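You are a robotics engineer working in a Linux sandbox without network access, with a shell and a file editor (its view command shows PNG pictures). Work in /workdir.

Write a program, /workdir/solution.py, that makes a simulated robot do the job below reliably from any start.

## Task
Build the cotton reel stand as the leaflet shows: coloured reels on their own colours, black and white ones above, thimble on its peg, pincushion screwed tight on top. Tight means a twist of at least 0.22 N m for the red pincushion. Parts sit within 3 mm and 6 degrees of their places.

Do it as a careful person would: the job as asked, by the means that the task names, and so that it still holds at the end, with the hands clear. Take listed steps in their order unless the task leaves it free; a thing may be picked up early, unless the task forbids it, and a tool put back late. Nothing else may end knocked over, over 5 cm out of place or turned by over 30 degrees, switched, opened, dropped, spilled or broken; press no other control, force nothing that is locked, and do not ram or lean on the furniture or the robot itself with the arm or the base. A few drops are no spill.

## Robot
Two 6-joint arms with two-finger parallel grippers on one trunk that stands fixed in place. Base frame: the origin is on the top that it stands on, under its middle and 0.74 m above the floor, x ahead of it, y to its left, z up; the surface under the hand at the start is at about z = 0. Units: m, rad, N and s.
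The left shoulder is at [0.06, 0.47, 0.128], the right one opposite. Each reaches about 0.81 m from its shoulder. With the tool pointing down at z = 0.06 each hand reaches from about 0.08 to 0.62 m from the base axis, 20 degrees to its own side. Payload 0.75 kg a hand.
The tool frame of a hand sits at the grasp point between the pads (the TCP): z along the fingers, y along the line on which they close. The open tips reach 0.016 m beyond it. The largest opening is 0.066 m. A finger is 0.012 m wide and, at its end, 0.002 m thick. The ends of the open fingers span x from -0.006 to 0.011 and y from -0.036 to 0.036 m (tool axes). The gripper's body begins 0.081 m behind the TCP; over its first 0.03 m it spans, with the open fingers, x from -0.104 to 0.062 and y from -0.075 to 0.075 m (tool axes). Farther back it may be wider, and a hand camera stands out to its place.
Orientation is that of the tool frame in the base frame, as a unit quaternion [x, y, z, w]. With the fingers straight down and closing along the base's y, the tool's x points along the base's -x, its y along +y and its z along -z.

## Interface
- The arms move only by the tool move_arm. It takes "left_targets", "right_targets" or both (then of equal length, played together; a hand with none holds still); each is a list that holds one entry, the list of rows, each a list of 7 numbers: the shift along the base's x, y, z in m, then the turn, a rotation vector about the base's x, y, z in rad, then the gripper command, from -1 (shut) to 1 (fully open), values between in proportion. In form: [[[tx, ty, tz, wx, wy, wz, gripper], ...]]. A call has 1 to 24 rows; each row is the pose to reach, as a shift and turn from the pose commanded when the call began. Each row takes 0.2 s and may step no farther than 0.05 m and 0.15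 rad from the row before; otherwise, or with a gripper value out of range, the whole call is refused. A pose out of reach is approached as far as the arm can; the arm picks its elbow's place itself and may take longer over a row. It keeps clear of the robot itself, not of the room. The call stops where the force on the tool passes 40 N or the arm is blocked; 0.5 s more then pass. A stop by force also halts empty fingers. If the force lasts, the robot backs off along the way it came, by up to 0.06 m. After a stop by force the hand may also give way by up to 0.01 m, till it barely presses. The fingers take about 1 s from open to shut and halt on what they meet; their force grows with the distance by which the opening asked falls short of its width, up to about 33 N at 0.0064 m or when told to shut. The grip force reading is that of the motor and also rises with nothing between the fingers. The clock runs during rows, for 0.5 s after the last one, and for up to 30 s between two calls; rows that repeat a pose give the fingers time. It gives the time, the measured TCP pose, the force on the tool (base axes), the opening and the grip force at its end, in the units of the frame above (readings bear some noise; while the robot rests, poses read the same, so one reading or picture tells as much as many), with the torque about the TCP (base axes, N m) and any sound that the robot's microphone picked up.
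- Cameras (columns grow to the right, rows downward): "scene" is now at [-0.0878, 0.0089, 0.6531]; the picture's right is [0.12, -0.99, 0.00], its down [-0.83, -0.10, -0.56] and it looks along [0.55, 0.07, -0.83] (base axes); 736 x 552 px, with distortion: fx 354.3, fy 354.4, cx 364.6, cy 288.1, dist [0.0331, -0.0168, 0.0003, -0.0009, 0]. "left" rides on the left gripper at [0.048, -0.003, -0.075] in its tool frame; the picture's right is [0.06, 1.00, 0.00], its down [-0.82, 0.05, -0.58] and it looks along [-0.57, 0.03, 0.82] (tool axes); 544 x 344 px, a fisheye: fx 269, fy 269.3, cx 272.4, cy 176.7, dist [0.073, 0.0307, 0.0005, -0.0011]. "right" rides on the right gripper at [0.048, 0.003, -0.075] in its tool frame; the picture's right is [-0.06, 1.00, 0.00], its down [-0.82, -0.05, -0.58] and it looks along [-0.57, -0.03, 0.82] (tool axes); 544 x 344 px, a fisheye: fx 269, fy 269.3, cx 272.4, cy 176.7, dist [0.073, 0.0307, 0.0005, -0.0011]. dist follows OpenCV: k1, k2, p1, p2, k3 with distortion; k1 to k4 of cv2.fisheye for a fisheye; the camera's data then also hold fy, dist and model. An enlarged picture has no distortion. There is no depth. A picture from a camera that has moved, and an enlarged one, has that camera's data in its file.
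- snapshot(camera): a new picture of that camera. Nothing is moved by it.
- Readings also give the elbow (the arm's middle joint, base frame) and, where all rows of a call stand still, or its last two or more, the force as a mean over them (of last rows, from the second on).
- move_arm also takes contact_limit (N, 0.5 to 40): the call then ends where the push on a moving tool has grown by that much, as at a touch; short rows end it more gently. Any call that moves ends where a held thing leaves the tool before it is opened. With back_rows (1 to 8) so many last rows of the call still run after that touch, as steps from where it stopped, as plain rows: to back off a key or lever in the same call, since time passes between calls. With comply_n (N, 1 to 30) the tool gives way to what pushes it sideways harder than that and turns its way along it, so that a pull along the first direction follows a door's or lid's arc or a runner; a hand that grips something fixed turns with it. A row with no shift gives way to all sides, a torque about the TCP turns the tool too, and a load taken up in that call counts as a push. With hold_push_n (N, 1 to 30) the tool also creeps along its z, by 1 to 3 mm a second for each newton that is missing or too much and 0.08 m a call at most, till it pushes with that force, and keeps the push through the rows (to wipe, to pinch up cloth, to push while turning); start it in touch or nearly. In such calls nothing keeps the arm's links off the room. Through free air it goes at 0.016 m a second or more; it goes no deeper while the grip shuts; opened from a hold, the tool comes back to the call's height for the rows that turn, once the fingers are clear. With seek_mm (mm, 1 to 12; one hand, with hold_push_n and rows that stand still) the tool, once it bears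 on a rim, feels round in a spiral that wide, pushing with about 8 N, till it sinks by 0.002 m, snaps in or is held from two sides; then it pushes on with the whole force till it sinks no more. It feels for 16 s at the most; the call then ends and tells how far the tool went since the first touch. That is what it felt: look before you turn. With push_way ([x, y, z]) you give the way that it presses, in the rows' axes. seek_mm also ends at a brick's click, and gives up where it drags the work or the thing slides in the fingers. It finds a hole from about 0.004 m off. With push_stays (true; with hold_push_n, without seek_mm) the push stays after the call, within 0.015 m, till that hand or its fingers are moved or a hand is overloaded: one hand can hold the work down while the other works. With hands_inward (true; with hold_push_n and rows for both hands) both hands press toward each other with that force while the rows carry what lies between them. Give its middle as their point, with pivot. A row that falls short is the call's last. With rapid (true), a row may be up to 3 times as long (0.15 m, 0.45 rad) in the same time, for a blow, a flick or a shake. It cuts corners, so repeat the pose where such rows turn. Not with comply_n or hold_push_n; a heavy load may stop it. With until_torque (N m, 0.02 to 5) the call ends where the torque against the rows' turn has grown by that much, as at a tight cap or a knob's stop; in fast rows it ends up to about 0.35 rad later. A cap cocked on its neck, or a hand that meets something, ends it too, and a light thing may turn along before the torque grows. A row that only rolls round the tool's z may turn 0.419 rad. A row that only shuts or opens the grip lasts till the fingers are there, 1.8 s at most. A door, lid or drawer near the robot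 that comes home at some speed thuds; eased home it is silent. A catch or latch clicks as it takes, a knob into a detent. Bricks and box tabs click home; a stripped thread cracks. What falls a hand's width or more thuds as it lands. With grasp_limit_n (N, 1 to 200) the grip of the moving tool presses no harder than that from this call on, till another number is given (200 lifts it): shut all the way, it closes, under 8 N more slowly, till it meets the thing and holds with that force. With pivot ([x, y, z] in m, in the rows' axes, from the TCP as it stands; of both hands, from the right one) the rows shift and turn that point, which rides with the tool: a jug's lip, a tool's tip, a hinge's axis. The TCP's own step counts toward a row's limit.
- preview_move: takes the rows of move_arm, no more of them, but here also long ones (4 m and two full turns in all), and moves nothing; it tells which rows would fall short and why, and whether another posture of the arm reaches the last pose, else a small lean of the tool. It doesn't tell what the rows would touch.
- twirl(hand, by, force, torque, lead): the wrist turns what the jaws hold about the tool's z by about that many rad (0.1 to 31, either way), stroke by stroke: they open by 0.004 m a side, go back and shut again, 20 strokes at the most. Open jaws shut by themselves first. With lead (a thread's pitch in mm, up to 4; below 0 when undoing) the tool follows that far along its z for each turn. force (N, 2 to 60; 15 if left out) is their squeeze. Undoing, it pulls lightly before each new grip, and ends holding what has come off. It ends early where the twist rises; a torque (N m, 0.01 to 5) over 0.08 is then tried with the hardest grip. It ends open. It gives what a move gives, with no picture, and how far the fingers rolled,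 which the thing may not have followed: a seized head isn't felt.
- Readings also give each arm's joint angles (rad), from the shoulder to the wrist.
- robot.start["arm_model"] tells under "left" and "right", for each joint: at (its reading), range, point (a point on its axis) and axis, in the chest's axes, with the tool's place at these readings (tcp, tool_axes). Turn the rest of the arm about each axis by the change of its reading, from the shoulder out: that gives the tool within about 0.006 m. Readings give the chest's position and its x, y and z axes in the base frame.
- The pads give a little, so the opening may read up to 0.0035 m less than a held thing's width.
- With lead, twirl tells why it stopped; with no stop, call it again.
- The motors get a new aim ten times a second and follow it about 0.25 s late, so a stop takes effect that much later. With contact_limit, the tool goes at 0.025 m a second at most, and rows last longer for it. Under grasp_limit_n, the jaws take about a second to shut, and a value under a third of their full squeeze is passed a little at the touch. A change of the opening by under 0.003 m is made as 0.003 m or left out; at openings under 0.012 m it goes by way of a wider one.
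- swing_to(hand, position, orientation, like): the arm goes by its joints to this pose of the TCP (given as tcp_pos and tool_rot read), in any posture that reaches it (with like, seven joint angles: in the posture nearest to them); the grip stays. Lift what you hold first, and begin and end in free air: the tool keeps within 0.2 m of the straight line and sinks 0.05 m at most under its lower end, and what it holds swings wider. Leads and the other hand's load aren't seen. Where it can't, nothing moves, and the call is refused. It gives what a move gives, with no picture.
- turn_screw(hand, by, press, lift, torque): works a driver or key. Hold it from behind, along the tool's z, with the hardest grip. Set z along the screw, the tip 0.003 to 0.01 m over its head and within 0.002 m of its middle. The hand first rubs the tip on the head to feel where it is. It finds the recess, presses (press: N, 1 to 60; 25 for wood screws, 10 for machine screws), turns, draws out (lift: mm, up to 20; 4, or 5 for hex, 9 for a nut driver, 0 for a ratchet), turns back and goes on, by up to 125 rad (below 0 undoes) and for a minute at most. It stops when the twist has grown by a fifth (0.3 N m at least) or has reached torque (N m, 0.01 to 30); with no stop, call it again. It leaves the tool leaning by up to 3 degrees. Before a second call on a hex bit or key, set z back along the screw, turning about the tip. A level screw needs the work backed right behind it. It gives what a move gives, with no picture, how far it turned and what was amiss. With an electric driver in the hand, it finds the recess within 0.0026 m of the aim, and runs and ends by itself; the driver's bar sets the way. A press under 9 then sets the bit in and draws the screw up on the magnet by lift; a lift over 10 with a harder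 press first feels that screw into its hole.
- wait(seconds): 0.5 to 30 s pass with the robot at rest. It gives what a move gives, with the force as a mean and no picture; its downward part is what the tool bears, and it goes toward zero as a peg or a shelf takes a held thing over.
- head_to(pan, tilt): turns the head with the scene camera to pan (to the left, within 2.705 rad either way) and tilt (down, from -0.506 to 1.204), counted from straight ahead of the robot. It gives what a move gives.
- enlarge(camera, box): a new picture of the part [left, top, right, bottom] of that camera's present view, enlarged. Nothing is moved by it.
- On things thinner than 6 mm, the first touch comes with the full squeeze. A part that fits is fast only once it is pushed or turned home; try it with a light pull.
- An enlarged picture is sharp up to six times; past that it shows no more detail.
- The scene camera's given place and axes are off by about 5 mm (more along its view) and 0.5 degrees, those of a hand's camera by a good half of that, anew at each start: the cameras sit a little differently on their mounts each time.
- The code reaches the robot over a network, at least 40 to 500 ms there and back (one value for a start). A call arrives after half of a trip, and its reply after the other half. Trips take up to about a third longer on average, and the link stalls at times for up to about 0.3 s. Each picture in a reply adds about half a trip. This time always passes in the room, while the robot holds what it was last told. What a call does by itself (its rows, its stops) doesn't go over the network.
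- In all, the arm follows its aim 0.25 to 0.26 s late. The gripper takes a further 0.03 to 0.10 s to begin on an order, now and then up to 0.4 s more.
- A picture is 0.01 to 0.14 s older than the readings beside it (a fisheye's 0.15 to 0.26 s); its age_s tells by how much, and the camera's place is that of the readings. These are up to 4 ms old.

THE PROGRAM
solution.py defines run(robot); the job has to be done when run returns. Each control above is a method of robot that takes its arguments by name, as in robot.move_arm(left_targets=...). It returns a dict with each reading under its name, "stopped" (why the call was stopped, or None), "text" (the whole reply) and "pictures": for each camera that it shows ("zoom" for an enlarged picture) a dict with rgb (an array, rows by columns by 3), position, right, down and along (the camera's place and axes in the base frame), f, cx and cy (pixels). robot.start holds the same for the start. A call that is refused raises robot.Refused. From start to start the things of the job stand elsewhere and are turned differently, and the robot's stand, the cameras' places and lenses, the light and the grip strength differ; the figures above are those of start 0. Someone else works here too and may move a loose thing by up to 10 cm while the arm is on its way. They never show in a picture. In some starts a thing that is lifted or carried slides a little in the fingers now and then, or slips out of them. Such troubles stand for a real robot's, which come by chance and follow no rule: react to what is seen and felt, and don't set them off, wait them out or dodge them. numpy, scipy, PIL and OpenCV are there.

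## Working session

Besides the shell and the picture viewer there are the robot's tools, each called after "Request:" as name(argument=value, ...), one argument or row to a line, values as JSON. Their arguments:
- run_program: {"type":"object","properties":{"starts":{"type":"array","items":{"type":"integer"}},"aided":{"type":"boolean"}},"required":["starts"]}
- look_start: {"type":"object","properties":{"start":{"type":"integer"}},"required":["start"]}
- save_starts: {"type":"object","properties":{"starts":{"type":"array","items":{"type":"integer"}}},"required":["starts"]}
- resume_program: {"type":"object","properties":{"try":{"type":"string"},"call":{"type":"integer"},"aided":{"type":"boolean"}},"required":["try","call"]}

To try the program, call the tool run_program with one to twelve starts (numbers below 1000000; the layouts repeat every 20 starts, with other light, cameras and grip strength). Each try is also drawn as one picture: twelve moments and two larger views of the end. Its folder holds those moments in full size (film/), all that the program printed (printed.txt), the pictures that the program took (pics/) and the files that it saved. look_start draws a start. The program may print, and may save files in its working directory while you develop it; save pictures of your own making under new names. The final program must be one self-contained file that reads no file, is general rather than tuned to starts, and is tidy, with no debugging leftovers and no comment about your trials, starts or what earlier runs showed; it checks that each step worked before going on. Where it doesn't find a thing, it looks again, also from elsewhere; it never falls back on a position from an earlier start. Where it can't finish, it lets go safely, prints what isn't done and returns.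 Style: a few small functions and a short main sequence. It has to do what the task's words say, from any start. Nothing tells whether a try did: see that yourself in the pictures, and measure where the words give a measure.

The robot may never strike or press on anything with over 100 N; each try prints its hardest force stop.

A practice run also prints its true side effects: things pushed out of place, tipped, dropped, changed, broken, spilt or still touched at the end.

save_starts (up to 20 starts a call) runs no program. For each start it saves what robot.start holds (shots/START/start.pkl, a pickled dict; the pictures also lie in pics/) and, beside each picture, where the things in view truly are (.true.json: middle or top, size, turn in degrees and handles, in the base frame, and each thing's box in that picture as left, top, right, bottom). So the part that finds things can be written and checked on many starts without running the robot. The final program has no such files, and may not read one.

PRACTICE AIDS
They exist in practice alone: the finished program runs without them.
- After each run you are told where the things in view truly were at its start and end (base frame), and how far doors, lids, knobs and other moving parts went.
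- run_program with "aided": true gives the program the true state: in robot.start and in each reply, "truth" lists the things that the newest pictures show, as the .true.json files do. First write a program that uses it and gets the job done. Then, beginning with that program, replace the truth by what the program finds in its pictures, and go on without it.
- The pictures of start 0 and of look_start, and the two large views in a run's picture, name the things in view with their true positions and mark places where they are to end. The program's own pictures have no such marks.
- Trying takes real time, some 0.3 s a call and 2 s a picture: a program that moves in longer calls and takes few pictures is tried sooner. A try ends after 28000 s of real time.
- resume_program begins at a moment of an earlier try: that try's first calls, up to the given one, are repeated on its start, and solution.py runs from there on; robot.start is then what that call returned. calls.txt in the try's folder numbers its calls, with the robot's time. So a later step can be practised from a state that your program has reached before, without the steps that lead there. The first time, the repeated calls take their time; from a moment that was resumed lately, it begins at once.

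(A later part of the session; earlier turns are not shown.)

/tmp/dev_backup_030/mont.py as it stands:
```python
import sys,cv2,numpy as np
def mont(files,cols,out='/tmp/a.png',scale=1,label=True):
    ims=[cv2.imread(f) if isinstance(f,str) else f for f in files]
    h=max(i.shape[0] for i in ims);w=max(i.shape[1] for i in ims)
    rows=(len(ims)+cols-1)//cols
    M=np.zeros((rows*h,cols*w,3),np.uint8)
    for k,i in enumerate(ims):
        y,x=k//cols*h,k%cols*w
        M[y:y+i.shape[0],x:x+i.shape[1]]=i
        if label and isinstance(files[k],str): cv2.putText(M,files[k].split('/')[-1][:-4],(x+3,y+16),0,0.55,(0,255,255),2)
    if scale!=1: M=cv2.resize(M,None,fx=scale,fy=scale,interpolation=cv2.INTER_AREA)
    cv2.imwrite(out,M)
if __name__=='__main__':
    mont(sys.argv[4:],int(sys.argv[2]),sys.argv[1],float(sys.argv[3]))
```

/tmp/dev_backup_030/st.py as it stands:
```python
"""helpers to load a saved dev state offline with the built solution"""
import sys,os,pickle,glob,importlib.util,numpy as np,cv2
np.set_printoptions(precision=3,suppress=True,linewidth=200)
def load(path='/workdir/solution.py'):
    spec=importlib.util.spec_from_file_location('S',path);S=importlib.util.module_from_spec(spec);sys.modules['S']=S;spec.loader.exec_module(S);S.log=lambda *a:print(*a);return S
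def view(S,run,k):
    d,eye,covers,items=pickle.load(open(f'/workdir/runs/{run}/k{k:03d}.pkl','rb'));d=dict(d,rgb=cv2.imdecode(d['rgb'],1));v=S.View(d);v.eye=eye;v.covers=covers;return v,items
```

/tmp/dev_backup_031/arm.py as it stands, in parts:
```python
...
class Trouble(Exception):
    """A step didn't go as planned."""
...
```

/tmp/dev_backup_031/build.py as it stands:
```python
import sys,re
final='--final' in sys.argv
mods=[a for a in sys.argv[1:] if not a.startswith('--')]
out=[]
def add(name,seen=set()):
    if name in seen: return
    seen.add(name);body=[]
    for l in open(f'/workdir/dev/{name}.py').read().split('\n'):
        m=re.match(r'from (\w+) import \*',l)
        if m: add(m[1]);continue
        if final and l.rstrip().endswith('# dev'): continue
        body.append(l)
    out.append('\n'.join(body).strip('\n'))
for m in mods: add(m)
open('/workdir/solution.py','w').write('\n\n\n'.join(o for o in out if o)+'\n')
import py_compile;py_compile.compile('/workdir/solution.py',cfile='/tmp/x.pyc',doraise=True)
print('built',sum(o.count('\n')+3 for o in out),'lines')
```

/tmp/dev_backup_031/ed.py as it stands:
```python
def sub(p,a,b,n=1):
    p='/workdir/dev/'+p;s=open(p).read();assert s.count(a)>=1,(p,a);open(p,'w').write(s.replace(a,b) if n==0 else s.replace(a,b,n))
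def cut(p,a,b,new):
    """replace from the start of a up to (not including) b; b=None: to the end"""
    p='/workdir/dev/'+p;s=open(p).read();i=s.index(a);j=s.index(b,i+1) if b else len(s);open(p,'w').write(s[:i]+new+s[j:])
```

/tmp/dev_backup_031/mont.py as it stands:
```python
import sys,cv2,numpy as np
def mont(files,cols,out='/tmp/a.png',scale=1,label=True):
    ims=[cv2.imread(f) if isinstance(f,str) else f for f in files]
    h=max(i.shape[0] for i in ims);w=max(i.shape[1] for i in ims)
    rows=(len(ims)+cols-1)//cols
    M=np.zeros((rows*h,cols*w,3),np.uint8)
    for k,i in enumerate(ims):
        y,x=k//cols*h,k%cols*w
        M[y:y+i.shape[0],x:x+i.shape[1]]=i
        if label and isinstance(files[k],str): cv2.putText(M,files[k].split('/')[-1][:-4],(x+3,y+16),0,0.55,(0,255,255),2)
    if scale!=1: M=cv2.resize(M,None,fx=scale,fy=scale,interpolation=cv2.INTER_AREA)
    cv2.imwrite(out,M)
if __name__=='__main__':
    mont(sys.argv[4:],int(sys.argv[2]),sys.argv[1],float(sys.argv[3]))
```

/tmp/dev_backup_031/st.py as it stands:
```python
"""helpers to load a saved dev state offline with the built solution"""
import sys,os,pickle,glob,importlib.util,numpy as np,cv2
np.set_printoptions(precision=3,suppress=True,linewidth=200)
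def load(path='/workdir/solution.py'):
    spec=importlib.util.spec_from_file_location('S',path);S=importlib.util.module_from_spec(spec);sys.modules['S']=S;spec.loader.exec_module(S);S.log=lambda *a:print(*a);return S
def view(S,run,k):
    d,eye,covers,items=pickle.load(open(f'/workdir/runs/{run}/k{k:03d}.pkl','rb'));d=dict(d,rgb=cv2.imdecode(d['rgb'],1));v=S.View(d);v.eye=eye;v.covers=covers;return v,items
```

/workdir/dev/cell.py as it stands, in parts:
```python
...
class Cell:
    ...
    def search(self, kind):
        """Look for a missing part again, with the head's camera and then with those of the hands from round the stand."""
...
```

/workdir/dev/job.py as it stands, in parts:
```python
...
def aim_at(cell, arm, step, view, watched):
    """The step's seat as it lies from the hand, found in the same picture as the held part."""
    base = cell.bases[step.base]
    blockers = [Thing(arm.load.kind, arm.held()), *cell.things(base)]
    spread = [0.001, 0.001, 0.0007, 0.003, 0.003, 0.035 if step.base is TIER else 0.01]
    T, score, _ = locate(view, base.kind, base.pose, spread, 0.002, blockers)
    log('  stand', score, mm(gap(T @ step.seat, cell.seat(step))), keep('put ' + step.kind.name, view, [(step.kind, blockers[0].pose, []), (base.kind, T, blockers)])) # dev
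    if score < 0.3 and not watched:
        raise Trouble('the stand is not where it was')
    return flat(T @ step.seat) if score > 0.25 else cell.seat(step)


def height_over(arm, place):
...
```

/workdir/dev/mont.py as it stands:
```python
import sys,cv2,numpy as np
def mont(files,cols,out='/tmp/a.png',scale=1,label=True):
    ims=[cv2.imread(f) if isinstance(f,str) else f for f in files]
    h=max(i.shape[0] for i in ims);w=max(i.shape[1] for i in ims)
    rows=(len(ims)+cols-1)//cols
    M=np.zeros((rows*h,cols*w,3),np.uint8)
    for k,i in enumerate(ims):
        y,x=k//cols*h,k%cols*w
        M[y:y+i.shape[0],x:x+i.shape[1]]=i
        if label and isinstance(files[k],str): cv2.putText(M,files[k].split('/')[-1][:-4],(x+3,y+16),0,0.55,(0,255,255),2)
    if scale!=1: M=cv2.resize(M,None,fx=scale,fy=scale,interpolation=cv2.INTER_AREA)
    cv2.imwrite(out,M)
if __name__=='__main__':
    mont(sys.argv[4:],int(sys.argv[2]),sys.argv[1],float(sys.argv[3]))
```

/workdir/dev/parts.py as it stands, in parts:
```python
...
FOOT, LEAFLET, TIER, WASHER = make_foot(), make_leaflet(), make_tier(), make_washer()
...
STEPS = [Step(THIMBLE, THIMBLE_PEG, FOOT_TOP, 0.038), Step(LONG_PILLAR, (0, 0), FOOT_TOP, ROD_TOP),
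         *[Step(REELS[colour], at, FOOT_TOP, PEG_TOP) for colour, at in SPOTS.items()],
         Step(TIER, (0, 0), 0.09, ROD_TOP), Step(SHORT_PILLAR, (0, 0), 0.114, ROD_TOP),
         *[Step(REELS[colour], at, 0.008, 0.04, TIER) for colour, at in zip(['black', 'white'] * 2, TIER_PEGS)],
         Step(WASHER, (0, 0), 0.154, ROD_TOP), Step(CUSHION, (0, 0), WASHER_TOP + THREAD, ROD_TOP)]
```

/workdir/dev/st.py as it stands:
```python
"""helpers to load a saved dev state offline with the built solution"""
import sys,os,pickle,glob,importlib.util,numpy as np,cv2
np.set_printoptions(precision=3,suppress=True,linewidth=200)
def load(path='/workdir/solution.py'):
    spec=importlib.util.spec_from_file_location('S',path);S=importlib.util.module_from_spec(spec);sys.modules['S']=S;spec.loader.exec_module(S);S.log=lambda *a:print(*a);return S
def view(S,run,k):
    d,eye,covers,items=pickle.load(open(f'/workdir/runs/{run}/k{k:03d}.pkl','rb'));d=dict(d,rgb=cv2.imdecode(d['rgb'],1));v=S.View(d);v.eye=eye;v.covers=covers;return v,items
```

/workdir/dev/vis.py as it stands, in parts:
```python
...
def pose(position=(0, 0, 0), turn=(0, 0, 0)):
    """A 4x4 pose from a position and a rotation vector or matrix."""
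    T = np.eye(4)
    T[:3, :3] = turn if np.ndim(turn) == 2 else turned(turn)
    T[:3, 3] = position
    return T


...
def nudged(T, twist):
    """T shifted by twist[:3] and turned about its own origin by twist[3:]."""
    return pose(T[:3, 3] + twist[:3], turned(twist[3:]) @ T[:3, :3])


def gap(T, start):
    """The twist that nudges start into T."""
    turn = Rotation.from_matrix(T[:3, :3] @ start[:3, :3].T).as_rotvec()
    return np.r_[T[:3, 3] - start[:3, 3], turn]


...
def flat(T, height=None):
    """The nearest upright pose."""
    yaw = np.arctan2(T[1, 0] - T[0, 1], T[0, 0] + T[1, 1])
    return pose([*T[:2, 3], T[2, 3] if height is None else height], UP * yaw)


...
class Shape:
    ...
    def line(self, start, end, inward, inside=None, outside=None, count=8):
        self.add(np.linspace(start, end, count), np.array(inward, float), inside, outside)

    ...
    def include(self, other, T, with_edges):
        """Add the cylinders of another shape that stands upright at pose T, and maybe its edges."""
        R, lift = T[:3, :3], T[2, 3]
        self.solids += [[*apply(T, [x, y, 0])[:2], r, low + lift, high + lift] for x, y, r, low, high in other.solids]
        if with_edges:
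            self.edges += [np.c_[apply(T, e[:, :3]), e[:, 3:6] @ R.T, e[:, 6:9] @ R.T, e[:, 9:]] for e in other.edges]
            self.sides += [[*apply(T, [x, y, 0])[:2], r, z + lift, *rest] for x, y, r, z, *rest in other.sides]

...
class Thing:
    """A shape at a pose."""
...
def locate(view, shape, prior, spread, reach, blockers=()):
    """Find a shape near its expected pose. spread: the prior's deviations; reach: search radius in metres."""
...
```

```bash
cd /workdir && cat > /tmp/t_tier2.py <<'EOF'
import sys,glob,re,copy; sys.path.insert(0,'/workdir/dev')
import st, numpy as np
S=st.load(); S.log=lambda *a:None
kinds={k.name:k for k in [S.FOOT,S.LEAFLET]+[s.kind for s in S.STEPS]}
for d in sorted(glob.glob('runs/034_start8*'))+sorted(glob.glob('runs/031_start*')):
    run=d.split('/')[1]
    ks=sorted(int(re.search(r'k(\d+)',f.split('/')[-1])[1]) for f in glob.glob(d+'/k*_put_[bw][lh][ai]*_reel.jpg'))
    done=[];line=[]
    checks=sorted(int(re.search(r'k(\d+)',f.split('/')[-1])[1]) for f in glob.glob(d+'/k*_check_[bw][lh][ai]*_reel.jpg'))
    mem=0
    for k in ks:
        v,items=st.view(S,run,k)
        name,T,bl=items[1]
        blockers=[S.Thing(kinds[n],P) for n,P in bl]
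        n=min(sum(c<k for c in checks),3)
        tier=copy.deepcopy(S.TIER)
        for s in S.STEPS[12:12+n]: tier.include(s.kind,s.seat,False)
        foot=[b for b in blockers if b.kind.name=='foot'][0]
        foot.kind=copy.deepcopy(S.FOOT)
        for s in S.STEPS[:10]+S.STEPS[11:12]: foot.kind.include(s.kind,s.seat,True)
        prior=S.flat(foot.pose)@S.pose([0,0,.09])
        seat=S.STEPS[12+n].seat
        A,sa,_=S.locate(v,tier,prior,[0.001, 0.001, 0.0007, 0.003, 0.003, 0.035],.002,blockers)
        B,sb,_=S.locate(v,tier,S.nudged(prior,np.r_[0,0,0,0,0,mem]),[0.001, 0.001, 0.0007, 0.003, 0.003, 0.07],.002,blockers)
        C,sc,_=S.locate(v,tier,S.nudged(prior,np.r_[0,0,0,0,0,mem]),[0.001, 0.001, 0.0007, 0.012, 0.012, 0.07],.002,blockers)
        mem=S.gap(C,prior)[5]
        y=lambda X:np.degrees(S.gap(X,prior)[5])
        line.append('%d:%.2f/%.1f %.2f/%.1f %.2f/%.1f d%.1f'%(n,sa,y(A),sb,y(B),sc,y(C),1e3*np.linalg.norm(((C@seat)-(A@seat))[:2,3])))
    print(run[4:],' | '.join(line[:3]+line[3:][-2:]))
EOF
python3 /tmp/t_tier2.py | cut -c1-220 | head -30
```

```text
start80 0:0.47/-0.5 0.47/-0.7 0.48/-0.8 d0.1 | 1:0.55/0.7 0.54/0.7 0.54/0.7 d0.0 | 2:0.57/-0.2 0.56/-0.2 0.56/-0.1 d0.0 | 3:0.45/1.7 0.45/2.1 0.45/2.1 d0.1
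start81 0:0.56/-0.6 0.56/-0.7 0.56/-0.6 d0.1 | 1:0.57/0.3 0.57/0.3 0.58/0.4 d0.0 | 2:0.49/0.7 0.49/0.8 0.49/0.8 d0.0 | 3:0.42/0.2 0.42/0.6 0.42/0.7 d0.1
start82 0:0.56/-0.4 0.56/-0.4 0.56/-0.4 d0.1 | 1:0.52/-0.6 0.52/-0.6 0.52/-0.6 d0.0 | 2:0.54/0.7 0.54/0.8 0.54/0.8 d0.1 | 3:0.48/0.2 0.49/0.4 0.49/0.4 d0.1
start83 0:0.56/1.5 0.54/1.9 0.54/1.8 d0.4 | 0:0.58/2.7 0.60/3.9 0.60/3.8 d1.0 | 0:0.51/1.1 0.59/4.5 0.59/4.5 d2.3 | 2:0.55/2.7 0.56/2.9 0.55/2.9 d0.1 | 3:0.31/1.3 0.41/3.3 0.41/3.3 d0.3
start84 0:0.65/-0.9 0.65/-1.0 0.65/-1.0 d0.0 | 1:0.64/-1.5 0.64/-1.6 0.64/-1.6 d0.1 | 2:0.53/0.1 0.53/0.0 0.53/0.0 d0.0 | 3:0.43/-0.0 0.44/0.1 0.44/0.2 d0.0
start85 0:0.49/0.5 0.49/0.7 0.49/0.6 d0.0 | 1:0.51/-0.3 0.51/-0.2 0.51/-0.2 d0.0 | 2:0.52/0.4 0.52/0.4 0.52/0.4 d0.0 | 3:0.47/-0.6 0.46/-0.7 0.46/-0.9 d0.1
start86 0:0.34/-0.0 0.34/-0.0 0.34/-0.0 d0.1 | 1:0.58/1.6 0.59/1.7 0.59/1.7 d0.0 | 2:0.52/3.1 0.52/3.3 0.52/3.3 d0.1 | 3:0.42/1.4 0.42/3.0 0.42/3.0 d0.4
start87 0:0.60/-0.4 0.60/-0.5 0.61/-0.4 d0.0 | 1:0.58/-1.2 0.58/-1.5 0.58/-1.5 d0.3 | 2:0.53/-0.8 0.53/-0.8 0.53/-0.8 d0.0 | 3:0.43/-1.2 0.43/-1.6 0.43/-1.6 d0.0
start88 0:0.61/0.1 0.62/0.1 0.62/0.1 d0.0 | 1:0.65/0.4 0.64/0.5 0.65/0.5 d0.0 | 2:0.51/1.0 0.51/1.1 0.50/1.1 d0.1 | 3:0.48/-0.8 0.46/-0.9 0.46/-0.8 d0.0
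start89 0:0.58/0.2 0.58/0.2 0.58/0.2 d0.0 | 1:0.60/-0.1 0.60/-0.1 0.61/-0.2 d0.0 | 2:0.42/-0.0 0.42/-0.0 0.42/-0.0 d0.0 | 3:0.39/-3.2 0.42/-4.0 0.41/-3.9 d0.2
start61 0:0.55/1.0 0.55/1.1 0.56/1.1 d0.1 | 1:0.57/-0.5 0.57/-0.6 0.58/-0.6 d0.1 | 2:0.51/-1.9 0.52/-2.0 0.52/-2.0 d0.0 | 3:0.41/-0.8 0.42/-1.4 0.42/-1.3 d0.2
start62 0:0.52/0.1 0.52/0.1 0.52/0.1 d0.1 | 1:0.50/0.1 0.50/0.1 0.50/0.1 d0.0 | 2:0.55/0.7 0.55/0.8 0.55/0.9 d0.1 | 3:0.45/1.7 0.45/2.6 0.45/2.5 d0.4
start63 0:0.58/0.1 0.58/0.1 0.59/0.1 d0.0 | 1:0.57/-1.1 0.56/-1.2 0.57/-1.2 d0.1 | 2:0.50/-0.2 0.49/-0.2 0.50/-0.2 d0.0 | 3:0.42/-1.9 0.40/-2.3 0.40/-2.3 d0.1
start64 0:0.64/-0.4 0.64/-0.4 0.65/-0.4 d0.0 | 1:0.57/-0.6 0.56/-0.9 0.57/-0.9 d0.2 | 2:0.51/-0.8 0.51/-0.9 0.51/-0.9 d0.0 | 3:0.40/-0.5 0.41/-0.8 0.42/-0.9 d0.2
start68 
start69 0:0.55/-0.6 0.54/-0.7 0.55/-0.7 d0.0 | 1:0.62/-0.1 0.63/-0.2 0.63/-0.3 d0.0 | 2:0.54/-0.9 0.53/-0.9 0.53/-0.9 d0.0 | 3:0.44/-1.1 0.45/-1.5 0.45/-1.5 d0.0
start70 0:0.00/0.0 0.00/0.0 0.00/0.0 d0.0 | 0:0.00/0.0 0.00/0.0 0.00/0.0 d0.0 | 0:0.00/0.0 0.00/0.0 0.00/0.0 d0.0 | 3:0.43/0.4 0.45/1.1 0.45/1.0 d0.5 | 3:0.46/-1.1 0.44/-1.7 0.45/-1.6 d0.2
start72 0:0.56/0.2 0.56/0.3 0.57/0.3 d0.1 | 1:0.62/0.7 0.62/0.8 0.63/0.8 d0.0 | 2:0.52/2.2 0.53/2.4 0.53/2.3 d0.1 | 3:0.48/0.1 0.49/0.3 0.49/0.4 d0.1
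start76 0:0.53/1.0 0.52/1.2 0.53/1.2 d0.2 | 1:0.59/1.4 0.59/1.6 0.59/1.6 d0.1 | 2:0.50/2.1 0.51/2.4 0.51/2.4 d0.1 | 3:0.44/2.3 0.43/3.3 0.43/3.3 d0.2
start77 0:0.59/-0.3 0.59/-0.3 0.59/-0.2 d0.1 | 1:0.55/-0.8 0.56/-1.0 0.56/-1.0 d0.1 | 2:0.50/0.1 0.50/0.1 0.51/0.1 d0.0 | 3:0.45/-0.2 0.45/-0.2 0.45/-0.3 d0.0
```

```bash
cd /workdir && awk '/== step 12/,/== step 14/' runs/031_start70/log.txt | cut -c1-150 | head -70
```

```text
 774 == step 12 call 409
 775 pick black reel left 36
 780 sight black reel left 0.52 [-4.8  2.  -1.3 -0.  -0.   0. ] k080
 783   at [-0.1 -1.2  0.1 -0.1 -0.1 -0.2] width 30.40 23.60
 796  watch 0.52 [-0.  -0.1  0.   0.   0.  -0. ] k081
 797   load 0.61 0.61 [-2.   0.7  2.5  0.  -0.5 -0. ] w 30.40 
 797   stand 0.00 [0. 0. 0. 0. 0. 0.] k082
 801   over [-0.1  0.1  4.8 -0.2 -0.   0.1]
 806   down [ 0.2 -1.5 14.7 -1.2 -0.6 -0.3] [ 4.2 -9.8  6.2]
 817  watch 0.53 [ 0.   0.1  0.  -0.   0.   0. ] k083
 819   load 0.60 0.60 [ 0.2 -0.1  0.5 -0.2 -0.6  0.1] w 30.40 
 819   stand 0.00 [0. 0. 0. 0. 0. 0.] k084
 823   over [-0.5  0.3  1.8  0.4  0.1  0.4]
 829   down [ 0.7 -2.  14.2 -1.4 -0.8 -0.1] [ 2.3 -7.6  8.6]
 839  watch 0.53 [-0. -0.  0. -0.  0. -0.] k085
 841   load 0.60 0.60 [-0.2  0.  -0.4 -0.1  0.5  0.1] w 30.40 
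 841   stand 0.00 [0. 0. 0. 0. 0. 0.] k086
 843   over [-0.2 -0.6  3.7  0.1  0.1  0.1]
 848   down [ 0.6 -1.6 14.5 -1.1 -0.8 -0.4] [  4.  -10.7   6.6]
 858  watch 0.53 [ 0. -0.  0. -0.  0.  0.] k087
 860   load 0.60 0.60 [-0.1  0.4 -0.3 -0.  -0.   0. ] w 30.00 
 860   stand 0.00 [0. 0. 0. 0. 0. 0.] k088
 865   over [-0.4  0.5  4.5 -0.3 -0.2 -0.1]
 871   down [ 1.7 -2.3 13.9 -1.2 -1.1 -0.2] [ 2.4 -6.8 10.4]
 881  watch 0.53 [-0. -0.  0. -0.  0. -0.] k089
 886   load 0.57 0.65 [ 0.8 -0.5 -2.1  0.4  1.8 -0.3] w 29.30 
 886   stand 0.00 [0. 0. 0. 0. 0. 0.] k090
 892   over [ 0.3 -0.5  3.4  0.  -0.3 -0.3]
 897   down [ 1.4 -1.5 15.6 -1.3 -1.1 -0.3] [  5.3 -11.8   6.5]
 904  watch 0.53 [-0.  0.  0. -0.  0. -0.] k091
 909   load 0.56 0.64 [ 0.5  0.1  0.3  0.1  0.5 -0.1] w 29.30 
 909   stand 0.00 [ 0.  0.  0.  0.  0. -0.] k092
 916   over [-0.5 -0.4  1.5  0.   0.   0.4]
 921   down [ 1.4 -1.2 10.  -0.7 -0.4  0.1] [ 4.5 -8.5  2.2]
 928  watch 0.53 [-0. -0.  0. -0.  0.  0.] k093
 932   load 0.56 0.64 [ 0.4 -0.1  0.3 -0.   0.5  0. ] w 29.30 
 932   stand 0.00 [0. 0. 0. 0. 0. 0.] k094
 937   over [ 0.4 -0.1  4.3  0.2 -0.  -0. ]
 942   down [ 0.9 -1.4 14.2 -1.4 -0.7 -0. ] [  4.1 -10.3   6.3]
 947    miss [-2.1  0.9  8.5 -0.9 -0.4 -0.1]
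 949  watch 0.53 [-0.  0.  0. -0.  0. -0.] k095
 954   load 0.55 0.63 [-0.3  0.2 -0.4  0.1  0.5 -0.1] w 29.30 
 954   stand 0.00 [0. 0. 0. 0. 0. 0.] k096
 958   over [ 0.6 -0.   4.8  0.2 -0.2  0.1]
 963   down [ 1.9 -1.7 14.6 -1.3 -0.8 -0.3] [ 2.9 -8.9  8.1]
 967 TROUBLE Trouble('the black reel does not go on') call 492
 967 == step 112 call 492
 987 survey foot [0.55, 0.55] [-0. -0.  0. -0.  0.  0.]
 988   on seat? 0.02 3.19
 988 found whi 0.58 bla 0.58 whi 0.58 was 0.61 pin 0.45
 988 survey 5 missing [] k097
 998   load 0.60 0.60 [-0.  -0.   0.7 -0.1  0.   0.1] w 29.30 
1001   over [ 0.2  0.6  3.2 -0.1 -0.   0.2]
1002   put down [-0.3 -0.5  0.2 -0.3 -0.1  0.1]
1005   check 0.67 [-0.3 -0.4 -0.8 -0.2 -0.1 -0. ] open 56.00 k098
1006 == step 12 call 519
1007 pick black reel right 20
1013 sight black reel right 0.56 [-1.6  4.3 -1.3  0.1 -0.1  0. ] k099
1017   at [-1.6  1.9  0.4  0.1 -0.1  0.4] width 29.30 22.50
1029  watch 0.53 [ 0.  0.  0. -0.  0. -0.] k100
1030   load 0.61 0.61 [ 1.3  0.1  0.3  0.1 -0.1 -0.1] w 29.30 
1030   stand 0.57 [-0.5 -0.7  0.2  0.  -0.  -0.5] k101
1033   over [ 0.2 -0.   3.1 -0.2 -0.1 -0. ]
1039   down [ 0.6  0.9  2.2  0.1 -0.4  0.1] [0.2 1.3 2.8]
1048   down [ 0.3  0.4  1.9  0.1 -0.3  0. ] [-0.3 -0.1  1.8]
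1050   load 0.65 0.65 [-0.5 -0.1 -0.5  0.1 -0.1 -0. ] w 29.30 
1050   seat [ 0.3  0.7  1.5  0.2 -0.4  0. ]
1057   check 0.68 [-0.1  1.1 -0.5  0.2  0.1 -0. ] open 56.00 k102
1057 == step 13 call 540
1057 pick white reel right 10
```

```bash
cd /workdir/runs/031_start70 && python3 ../../dev/mont.py /tmp/a.png 2 0.6 k082_*.jpg k101_*.jpg; cd /workdir; for r in runs/03[014]_start*; do awk -v r=$r '/ pick /{p=$0} /  stand /{ if ($3+0<0.25) print r, p, $3}' $r/log.txt; done | cut -c1-90 | awk '{$2="";print}' | sort | uniq -c | sort -k3 | head -70
```

```text
      8 runs/031_start70  pick black reel left 36 0.00
      1 runs/031_start61  pick long pillar left 36 0.00
      1 runs/031_start76  pick long pillar left 36 0.00
      1 runs/034_start81  pick long pillar left 36 0.00
      1 runs/034_start85  pick long pillar left 36 0.00
      1 runs/034_start86  pick long pillar left 36 0.00
      1 runs/030_start40  pick long pillar right 36 0.00
      1 runs/030_start54  pick long pillar right 36 0.00
      1 runs/031_start62  pick long pillar right 36 0.00
      1 runs/031_start63  pick long pillar right 36 0.00
      1 runs/031_start70  pick long pillar right 36 0.00
      1 runs/031_start72  pick long pillar right 36 0.00
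      1 runs/031_start77  pick long pillar right 36 0.00
      1 runs/034_start80  pick long pillar right 36 0.00
      1 runs/034_start82  pick long pillar right 36 0.00
      1 runs/034_start83  pick long pillar right 36 0.00
      1 runs/034_start89  pick long pillar right 36 0.00
      1 runs/031_start69  pick long pillar right 36 0.18
      1 runs/030_start45  pick long pillar right 36 0.19
      1 runs/031_start68  pick short pillar right 20 0.00
      1 runs/030_start40  pick tier left 20 0.00
      1 runs/030_start45  pick tier left 20 0.00
      1 runs/034_start80  pick tier left 20 0.00
      1 runs/030_start55  pick tier right 0 0.00
      1 runs/030_start53  pick tier right 10 0.00
      1 runs/030_start47  pick tier right 20 0.00
      1 runs/030_start59  pick tier right 20 0.00
      1 runs/034_start82  pick tier right 20 0.00
      1 runs/034_start87  pick tier right 20 0.00
```

View /tmp/a.png

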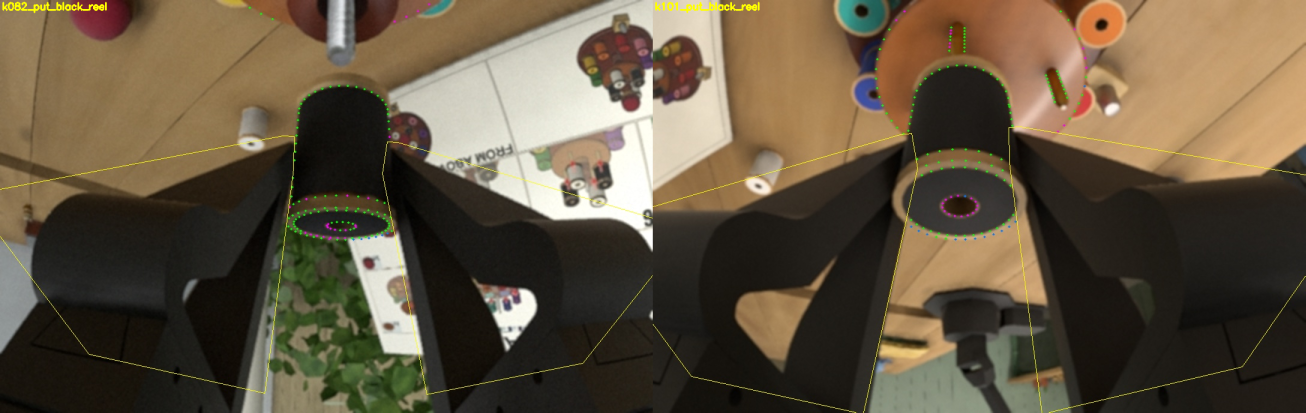

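```bash
cd /workdir/dev && cp -r /workdir/dev /tmp/dev_backup_034 && python3 - <<'EOF'
from ed import *
sub('job.py',"0.035 if step.base is TIER else 0.01]","0.07 if step.base is TIER else 0.01]")
sub('job.py',"""        raise Trouble('the stand is not where it was')
    return flat(T @ step.seat) if score > 0.25 else cell.seat(step)""","""        raise Trouble('the stand is not where it was')
    if score > 0.3 and step.base is TIER:
        base.pose = nudged(base.pose, gap(T, base.pose) * [0, 0, 0, 0, 0, 1])
    return flat(T @ step.seat) if score > 0.25 else cell.seat(step)""")
sub('job.py','''"""The step's seat as it lies from the hand, found in the same picture as the held part."""''','''"""The step's seat as it lies from the hand, found in the same picture as the held part. The tier has play to turn."""''')
EOF
cd /workdir && python3 dev/build.py job && python3 dev/mock.py 0 103 1000 2>&1 | tail -8 | cut -c1-200; cat dev/arm.py
```

```text
built 1747 lines
The stand is built and the pincushion is tight.
0 cpu 31 robot 855 calls 413 thi:l20 lon:r36 yel:l20 gre:l20 gre:r20 tea:r28 blu:l20 pur:l20 pin:l10 red:l20 ora:r20 tie:r10 tie:l20 sho:r28 bla:l20 whi:l20 bla:l20 whi:r20 was:l20 pin:r28 [screw left
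The stand is built and the pincushion is tight.
103 cpu 17 robot 808 calls 380 thi:r20 lon:l36 yel:r20 gre:r20 tea:l20 blu:l20 pur:r10 pin:r20 [ route 22 1] red:r20 ora:l20 tie:l10 sho:l20 bla:r20 whi:l36 bla:r44 whi:r20 was:r20 pin:l20 [screw righ
The stand is built and the pincushion is tight.
1000 cpu 16 robot 775 calls 370 thi:l20 lon:r28 yel:r20 [ route 30 0.9104364701040086] gre:r20 tea:r20 blu:l20 pur:l20 pin:l20 red:l20 ora:r20 tie:r20 sho:r20 bla:l36 whi:l36 bla:l20 whi:l44 was:l28 p
from survey import *


# ---------------------------------------------------------------- the arms

WIDEST = 0.066
FINGER_CORNERS = np.array([[0.0105, -0.0005, 0.016], [-0.001, -0.0005, 0.016], [0.0105, 0.003, 0.016],
                           [-0.006, -0.001, -0.055], [0.02, 0.02, -0.034], [0, 0.03, -0.055], [0.022, 0.06, -0.04]])
KEEP_OFF_BASE = np.array([[0, 0.018, -0.065, 0.185], [0, -0.018, -0.065, 0.185],
                          [-0.13, 0, -0.165, 0.135], [0, 0, 0, 0.145]])
KEEP_OFF_TRUNK = np.array([[-0.013, 0, -0.075, 0.184]])


class Trouble(Exception):
    """A step didn't go as planned."""


class Friction:
    """Kalman filter for how far each joint trails its aim: a bias, and some play against the way it last moved."""

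    def __init__(self, chain):
        self.chain = chain
        play = np.array([0.0025, 0.011, 0.005, 0.0015, 0.0025, 0.0015])
        self.state, self.cover = np.r_[np.zeros(6), play], np.diag(np.r_[np.full(6, 0.015), 0.25 * play] ** 2)

    def slopes(self, q, way):
        reach = np.linalg.norm((self.chain.forward(q)[:3, 3] - self.chain.shoulder)[:2])
        return np.c_[np.eye(6), np.diag(way * np.array([1, 0.2 + 1.9 * reach, 1, 1, 1, 1]))]

    def lead(self, q, way):
        return self.slopes(q, way) @ self.state

    def update(self, start, q, way, lead, moved):
        spread = np.linalg.pinv(self.chain.jacobian(q)) * np.repeat([0.0004, 0.002], 3)
        wobble = spread @ spread.T * min(abs(q - start).max() / 0.01, 1)
        self.cover[:6, :6] += wobble + np.eye(6) * (0.0006 + 0.01 * min(abs(q - start).max(), 1)) ** 2
        H, noise = self.slopes(q, way), wobble / 2 + np.diag(np.where(moved, 0.0007, 1) ** 2)
        gain = self.cover @ H.T @ np.linalg.inv(H @ self.cover @ H.T + noise)
        self.state = self.state + gain @ (lead - H @ self.state)
        self.cover = self.cover - gain @ H @ self.cover


class Arm:
    """Moves an arm in true poses, making up for its calibration and for the friction of its joints."""

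    def __init__(self, robot, hand):
        self.robot, self.hand, self.chain = robot, hand, Chain(robot.start, hand)
        self.calibration = Calibration(self.chain)
        self.take(robot.start)
        self.aim, self.opening, self.load, self.parked = self.joints, WIDEST, None, False
        self.friction, self.way, self.shunned, self.adrift = Friction(self.chain), np.zeros(6), [], True
        self.low = np.maximum(self.chain.limits[:, 0] + 0.12, [-2.2, -2, 0.5, -2.2, 0.25, -4])
        self.high = np.minimum(self.chain.limits[:, 1] - 0.1, [2.2, 2, 4, 2.2, 4, 4])

    def take(self, reply):
        coarse = np.array(reply[self.hand + '_joint angles'])[JOINTS]
        miss = reply[self.hand + '_tcp_pos'] - self.chain.forward(coarse)[:3, 3]
        self.joints = coarse + np.linalg.pinv(self.chain.jacobian(coarse)[:3]) @ miss
        self.width, self.reply = reply[self.hand + '_gripper_width'], reply

    def tool(self, q=None):
        q = self.joints if q is None else q
        return self.calibration.correction(q) @ self.chain.forward(q)

    def held(self):
        return self.tool() @ self.load.pose

    def twist(self):
        """The clockwise torque that the hand exerts about the vertical, as its last joint feels it."""
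        along = self.chain.forward(self.joints)[:3, 2]
        return np.dot(self.reply[self.hand + '_torque'], along) / along[2]

    def joints_for(self, T):
        q, ideal = self.posture(T), self.chain.solve(T)
        for _ in range(2):
            q = q + (ideal - self.chain.solve(self.tool(q)) + np.pi) % (2 * np.pi) - np.pi
        return q

    def posture(self, T):
        """A quick estimate of joints_for, good enough for planning."""
        state = self.calibration.state
        return self.chain.solve(pose(T[:3, 3] - state[15:], T[:3, :3])) - state[6:12]

    def leeway(self, q):
        """How much farther the hand is from the arm's base and from the trunk than the robot insists on."""
        T = self.chain.forward(q)
        return min((np.linalg.norm(apply(T, spheres[:, :3]) - middle, axis=1) - spheres[:, 3]).min() for spheres, middle in
                   ((KEEP_OFF_BASE, [*self.chain.shoulder[:2], 0.04]), (KEEP_OFF_TRUNK, [0.006, 0, -0.044])))

    def allows(self, q):
        in_range = np.all(q > self.low) and np.all(q < self.high)
        return in_range and self.leeway(q) > 0 and all(abs(q - other).max() > 0.15 for other in self.shunned)

    def body(self, q, spheres):
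        """The given spheres of the hand and some along the forearm, in the base frame, at a posture."""
        state = self.calibration.state
        T, points, _ = self.chain.links(q + state[6:12])
        middles = np.r_[apply(T, spheres[:, :3]), np.linspace(points[2], points[4], 8)] + state[15:]
        return np.c_[middles, np.r_[spheres[:, 3], np.full(8, 0.04)]]

    def send(self, aims, **options):
        """Play joint aims as rows. Says whether they ran to their end rather than to a stop on torque."""
        for first in range(0, len(aims), 20):
            start, some = self.chain.forward(self.aim), aims[first:first + 20]
            rows = [[*gap(self.chain.forward(q), start).tolist(), 2 * self.opening / WIDEST - 1] for q in some]
            reply = self.robot.move_arm(**{self.hand + '_targets': [rows]}, **options)
            self.take(reply)
            self.aim = some[-1]
            if reply['stopped']:
                self.aim, self.adrift = self.joints, True
                if 'torque grew' in reply['stopped']:
                    return False
                raise Trouble(f"the {self.hand} arm was stopped: {reply['stopped']}")
            if 'out of reach' in reply['text']:
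                self.fall_short(aims[-1])
        return True

    def fall_short(self, q):
        self.shunned.append(q)
        self.aim, self.adrift = self.joints, True
        raise Trouble(f'the {self.hand} arm fell short')

    def pin_aim(self):
        """Rows are shifts from the robot's own aim. That isn't known at first or after a stop, so set it outright."""
        aim = self.joints + self.friction.lead(self.joints, 0)
        T = self.chain.forward(aim)
        with contextlib.suppress(self.robot.Refused):
            self.take(self.robot.swing_to(hand=self.hand, position=T[:3, 3].tolist(), like=np.insert(aim, 2, 0).tolist(),
                                          orientation=Rotation.from_matrix(T[:3, :3]).as_quat().tolist()))
            self.aim, self.adrift = aim, False
        log('  pin', self.adrift, mm(gap(self.chain.forward(self.joints), T))) # dev

    def follow(self, goals, pace=1.0, free=True, **options):
        """Go through joint postures. In free air, learn how far each joint trails its aim."""
        if free and self.adrift:
            self.pin_aim()
        aims, q, start, way = [self.aim], self.joints, self.joints, self.way
        for goal in goals:
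            moves = abs(goal - q) > 0.0007
            way, q = np.where(moves, np.sign(goal - q), way), np.where(moves, goal, q)
            aim = np.where(moves, goal + self.friction.lead(goal, way), aims[-1])
            steps = [gap(self.chain.forward(a + (aim - aims[-1]) / 4), self.chain.forward(a))
                     for a in np.linspace(aims[-1], aim, 4, endpoint=False)]
            size = 4 * (np.linalg.norm(np.reshape(steps, (4, 2, 3)), axis=2) / [0.045, 0.135]).max() / pace
            aims += list(np.linspace(aims[-1], aim, int(size) + 2)[1:])
        self.way = way
        if not self.send(aims[1:] + aims[-1:], **options):
            return False
        if free:
            miss = gap(self.chain.forward(self.joints), self.chain.forward(q))
            if np.linalg.norm(miss[:3]) > 0.008: log('   miss', mm(miss)) # dev
            if np.linalg.norm(miss[:3]) > 0.035 or np.linalg.norm(miss[3:]) > 0.2:
                self.send(aims[::-1])
                self.fall_short(q)
            self.friction.update(start, self.joints, way, self.aim - self.joints, q != start)
        return True

    def line(self, T, step=0.02, free=True):
        """Go straight to pose T, gently at both ends."""
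        start = self.tool()
        twist = gap(T, start)
        length = max(np.linalg.norm(twist[:3]), 0.2 * np.linalg.norm(twist[3:]), 1e-6)
        marks = np.linspace(0.001, length - 0.002, int(length / step) + 2) if length > 0.005 else []
        self.follow([self.joints_for(nudged(start, twist * s / length)) for s in [*marks, length]], free=free)

    def settle(self, T, point, within):
        """Shift sideways, by the light joints, till a point that rides with the tool is where pose T would have it."""
        for _ in range(4):
            now = apply(self.tool(), point)
            miss = (apply(T, point) - now)[:2]
            if np.linalg.norm(miss) < within:
                break
            share = np.array([0.4, 0, 0, 1, 1, 0])
            slopes = self.chain.jacobian(self.joints, now)[:2] * share
            self.follow([self.joints + share * (np.linalg.pinv(slopes, 0.1) @ miss)])

    def grip(self, opening, **options):
        self.opening = float(min(opening, WIDEST))
        self.send([self.aim], **options)

    def look(self):
        """A calibrated picture from the hand's camera, with the fingers masked."""
        view = View(self.robot.snapshot(camera=self.hand)['pictures'][self.hand])
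        view.joints = self.joints
        view.eye = self.calibration.eye(view)
        for side in (-1, 1):
            corners = apply(self.tool(), (FINGER_CORNERS + [0, self.width / 2, 0]) * [1, side, 1])
            view.covers.append(cv2.convexHull(view.pixels(corners).astype(np.float32))[:, 0])
        return view


def pointing(position, yaw, pitch):
    """A tool pose with the fingers down, leaning by pitch so that they point toward yaw."""
    return pose(position, turned(UP * yaw) @ turned([0, np.pi - pitch, 0]))
```

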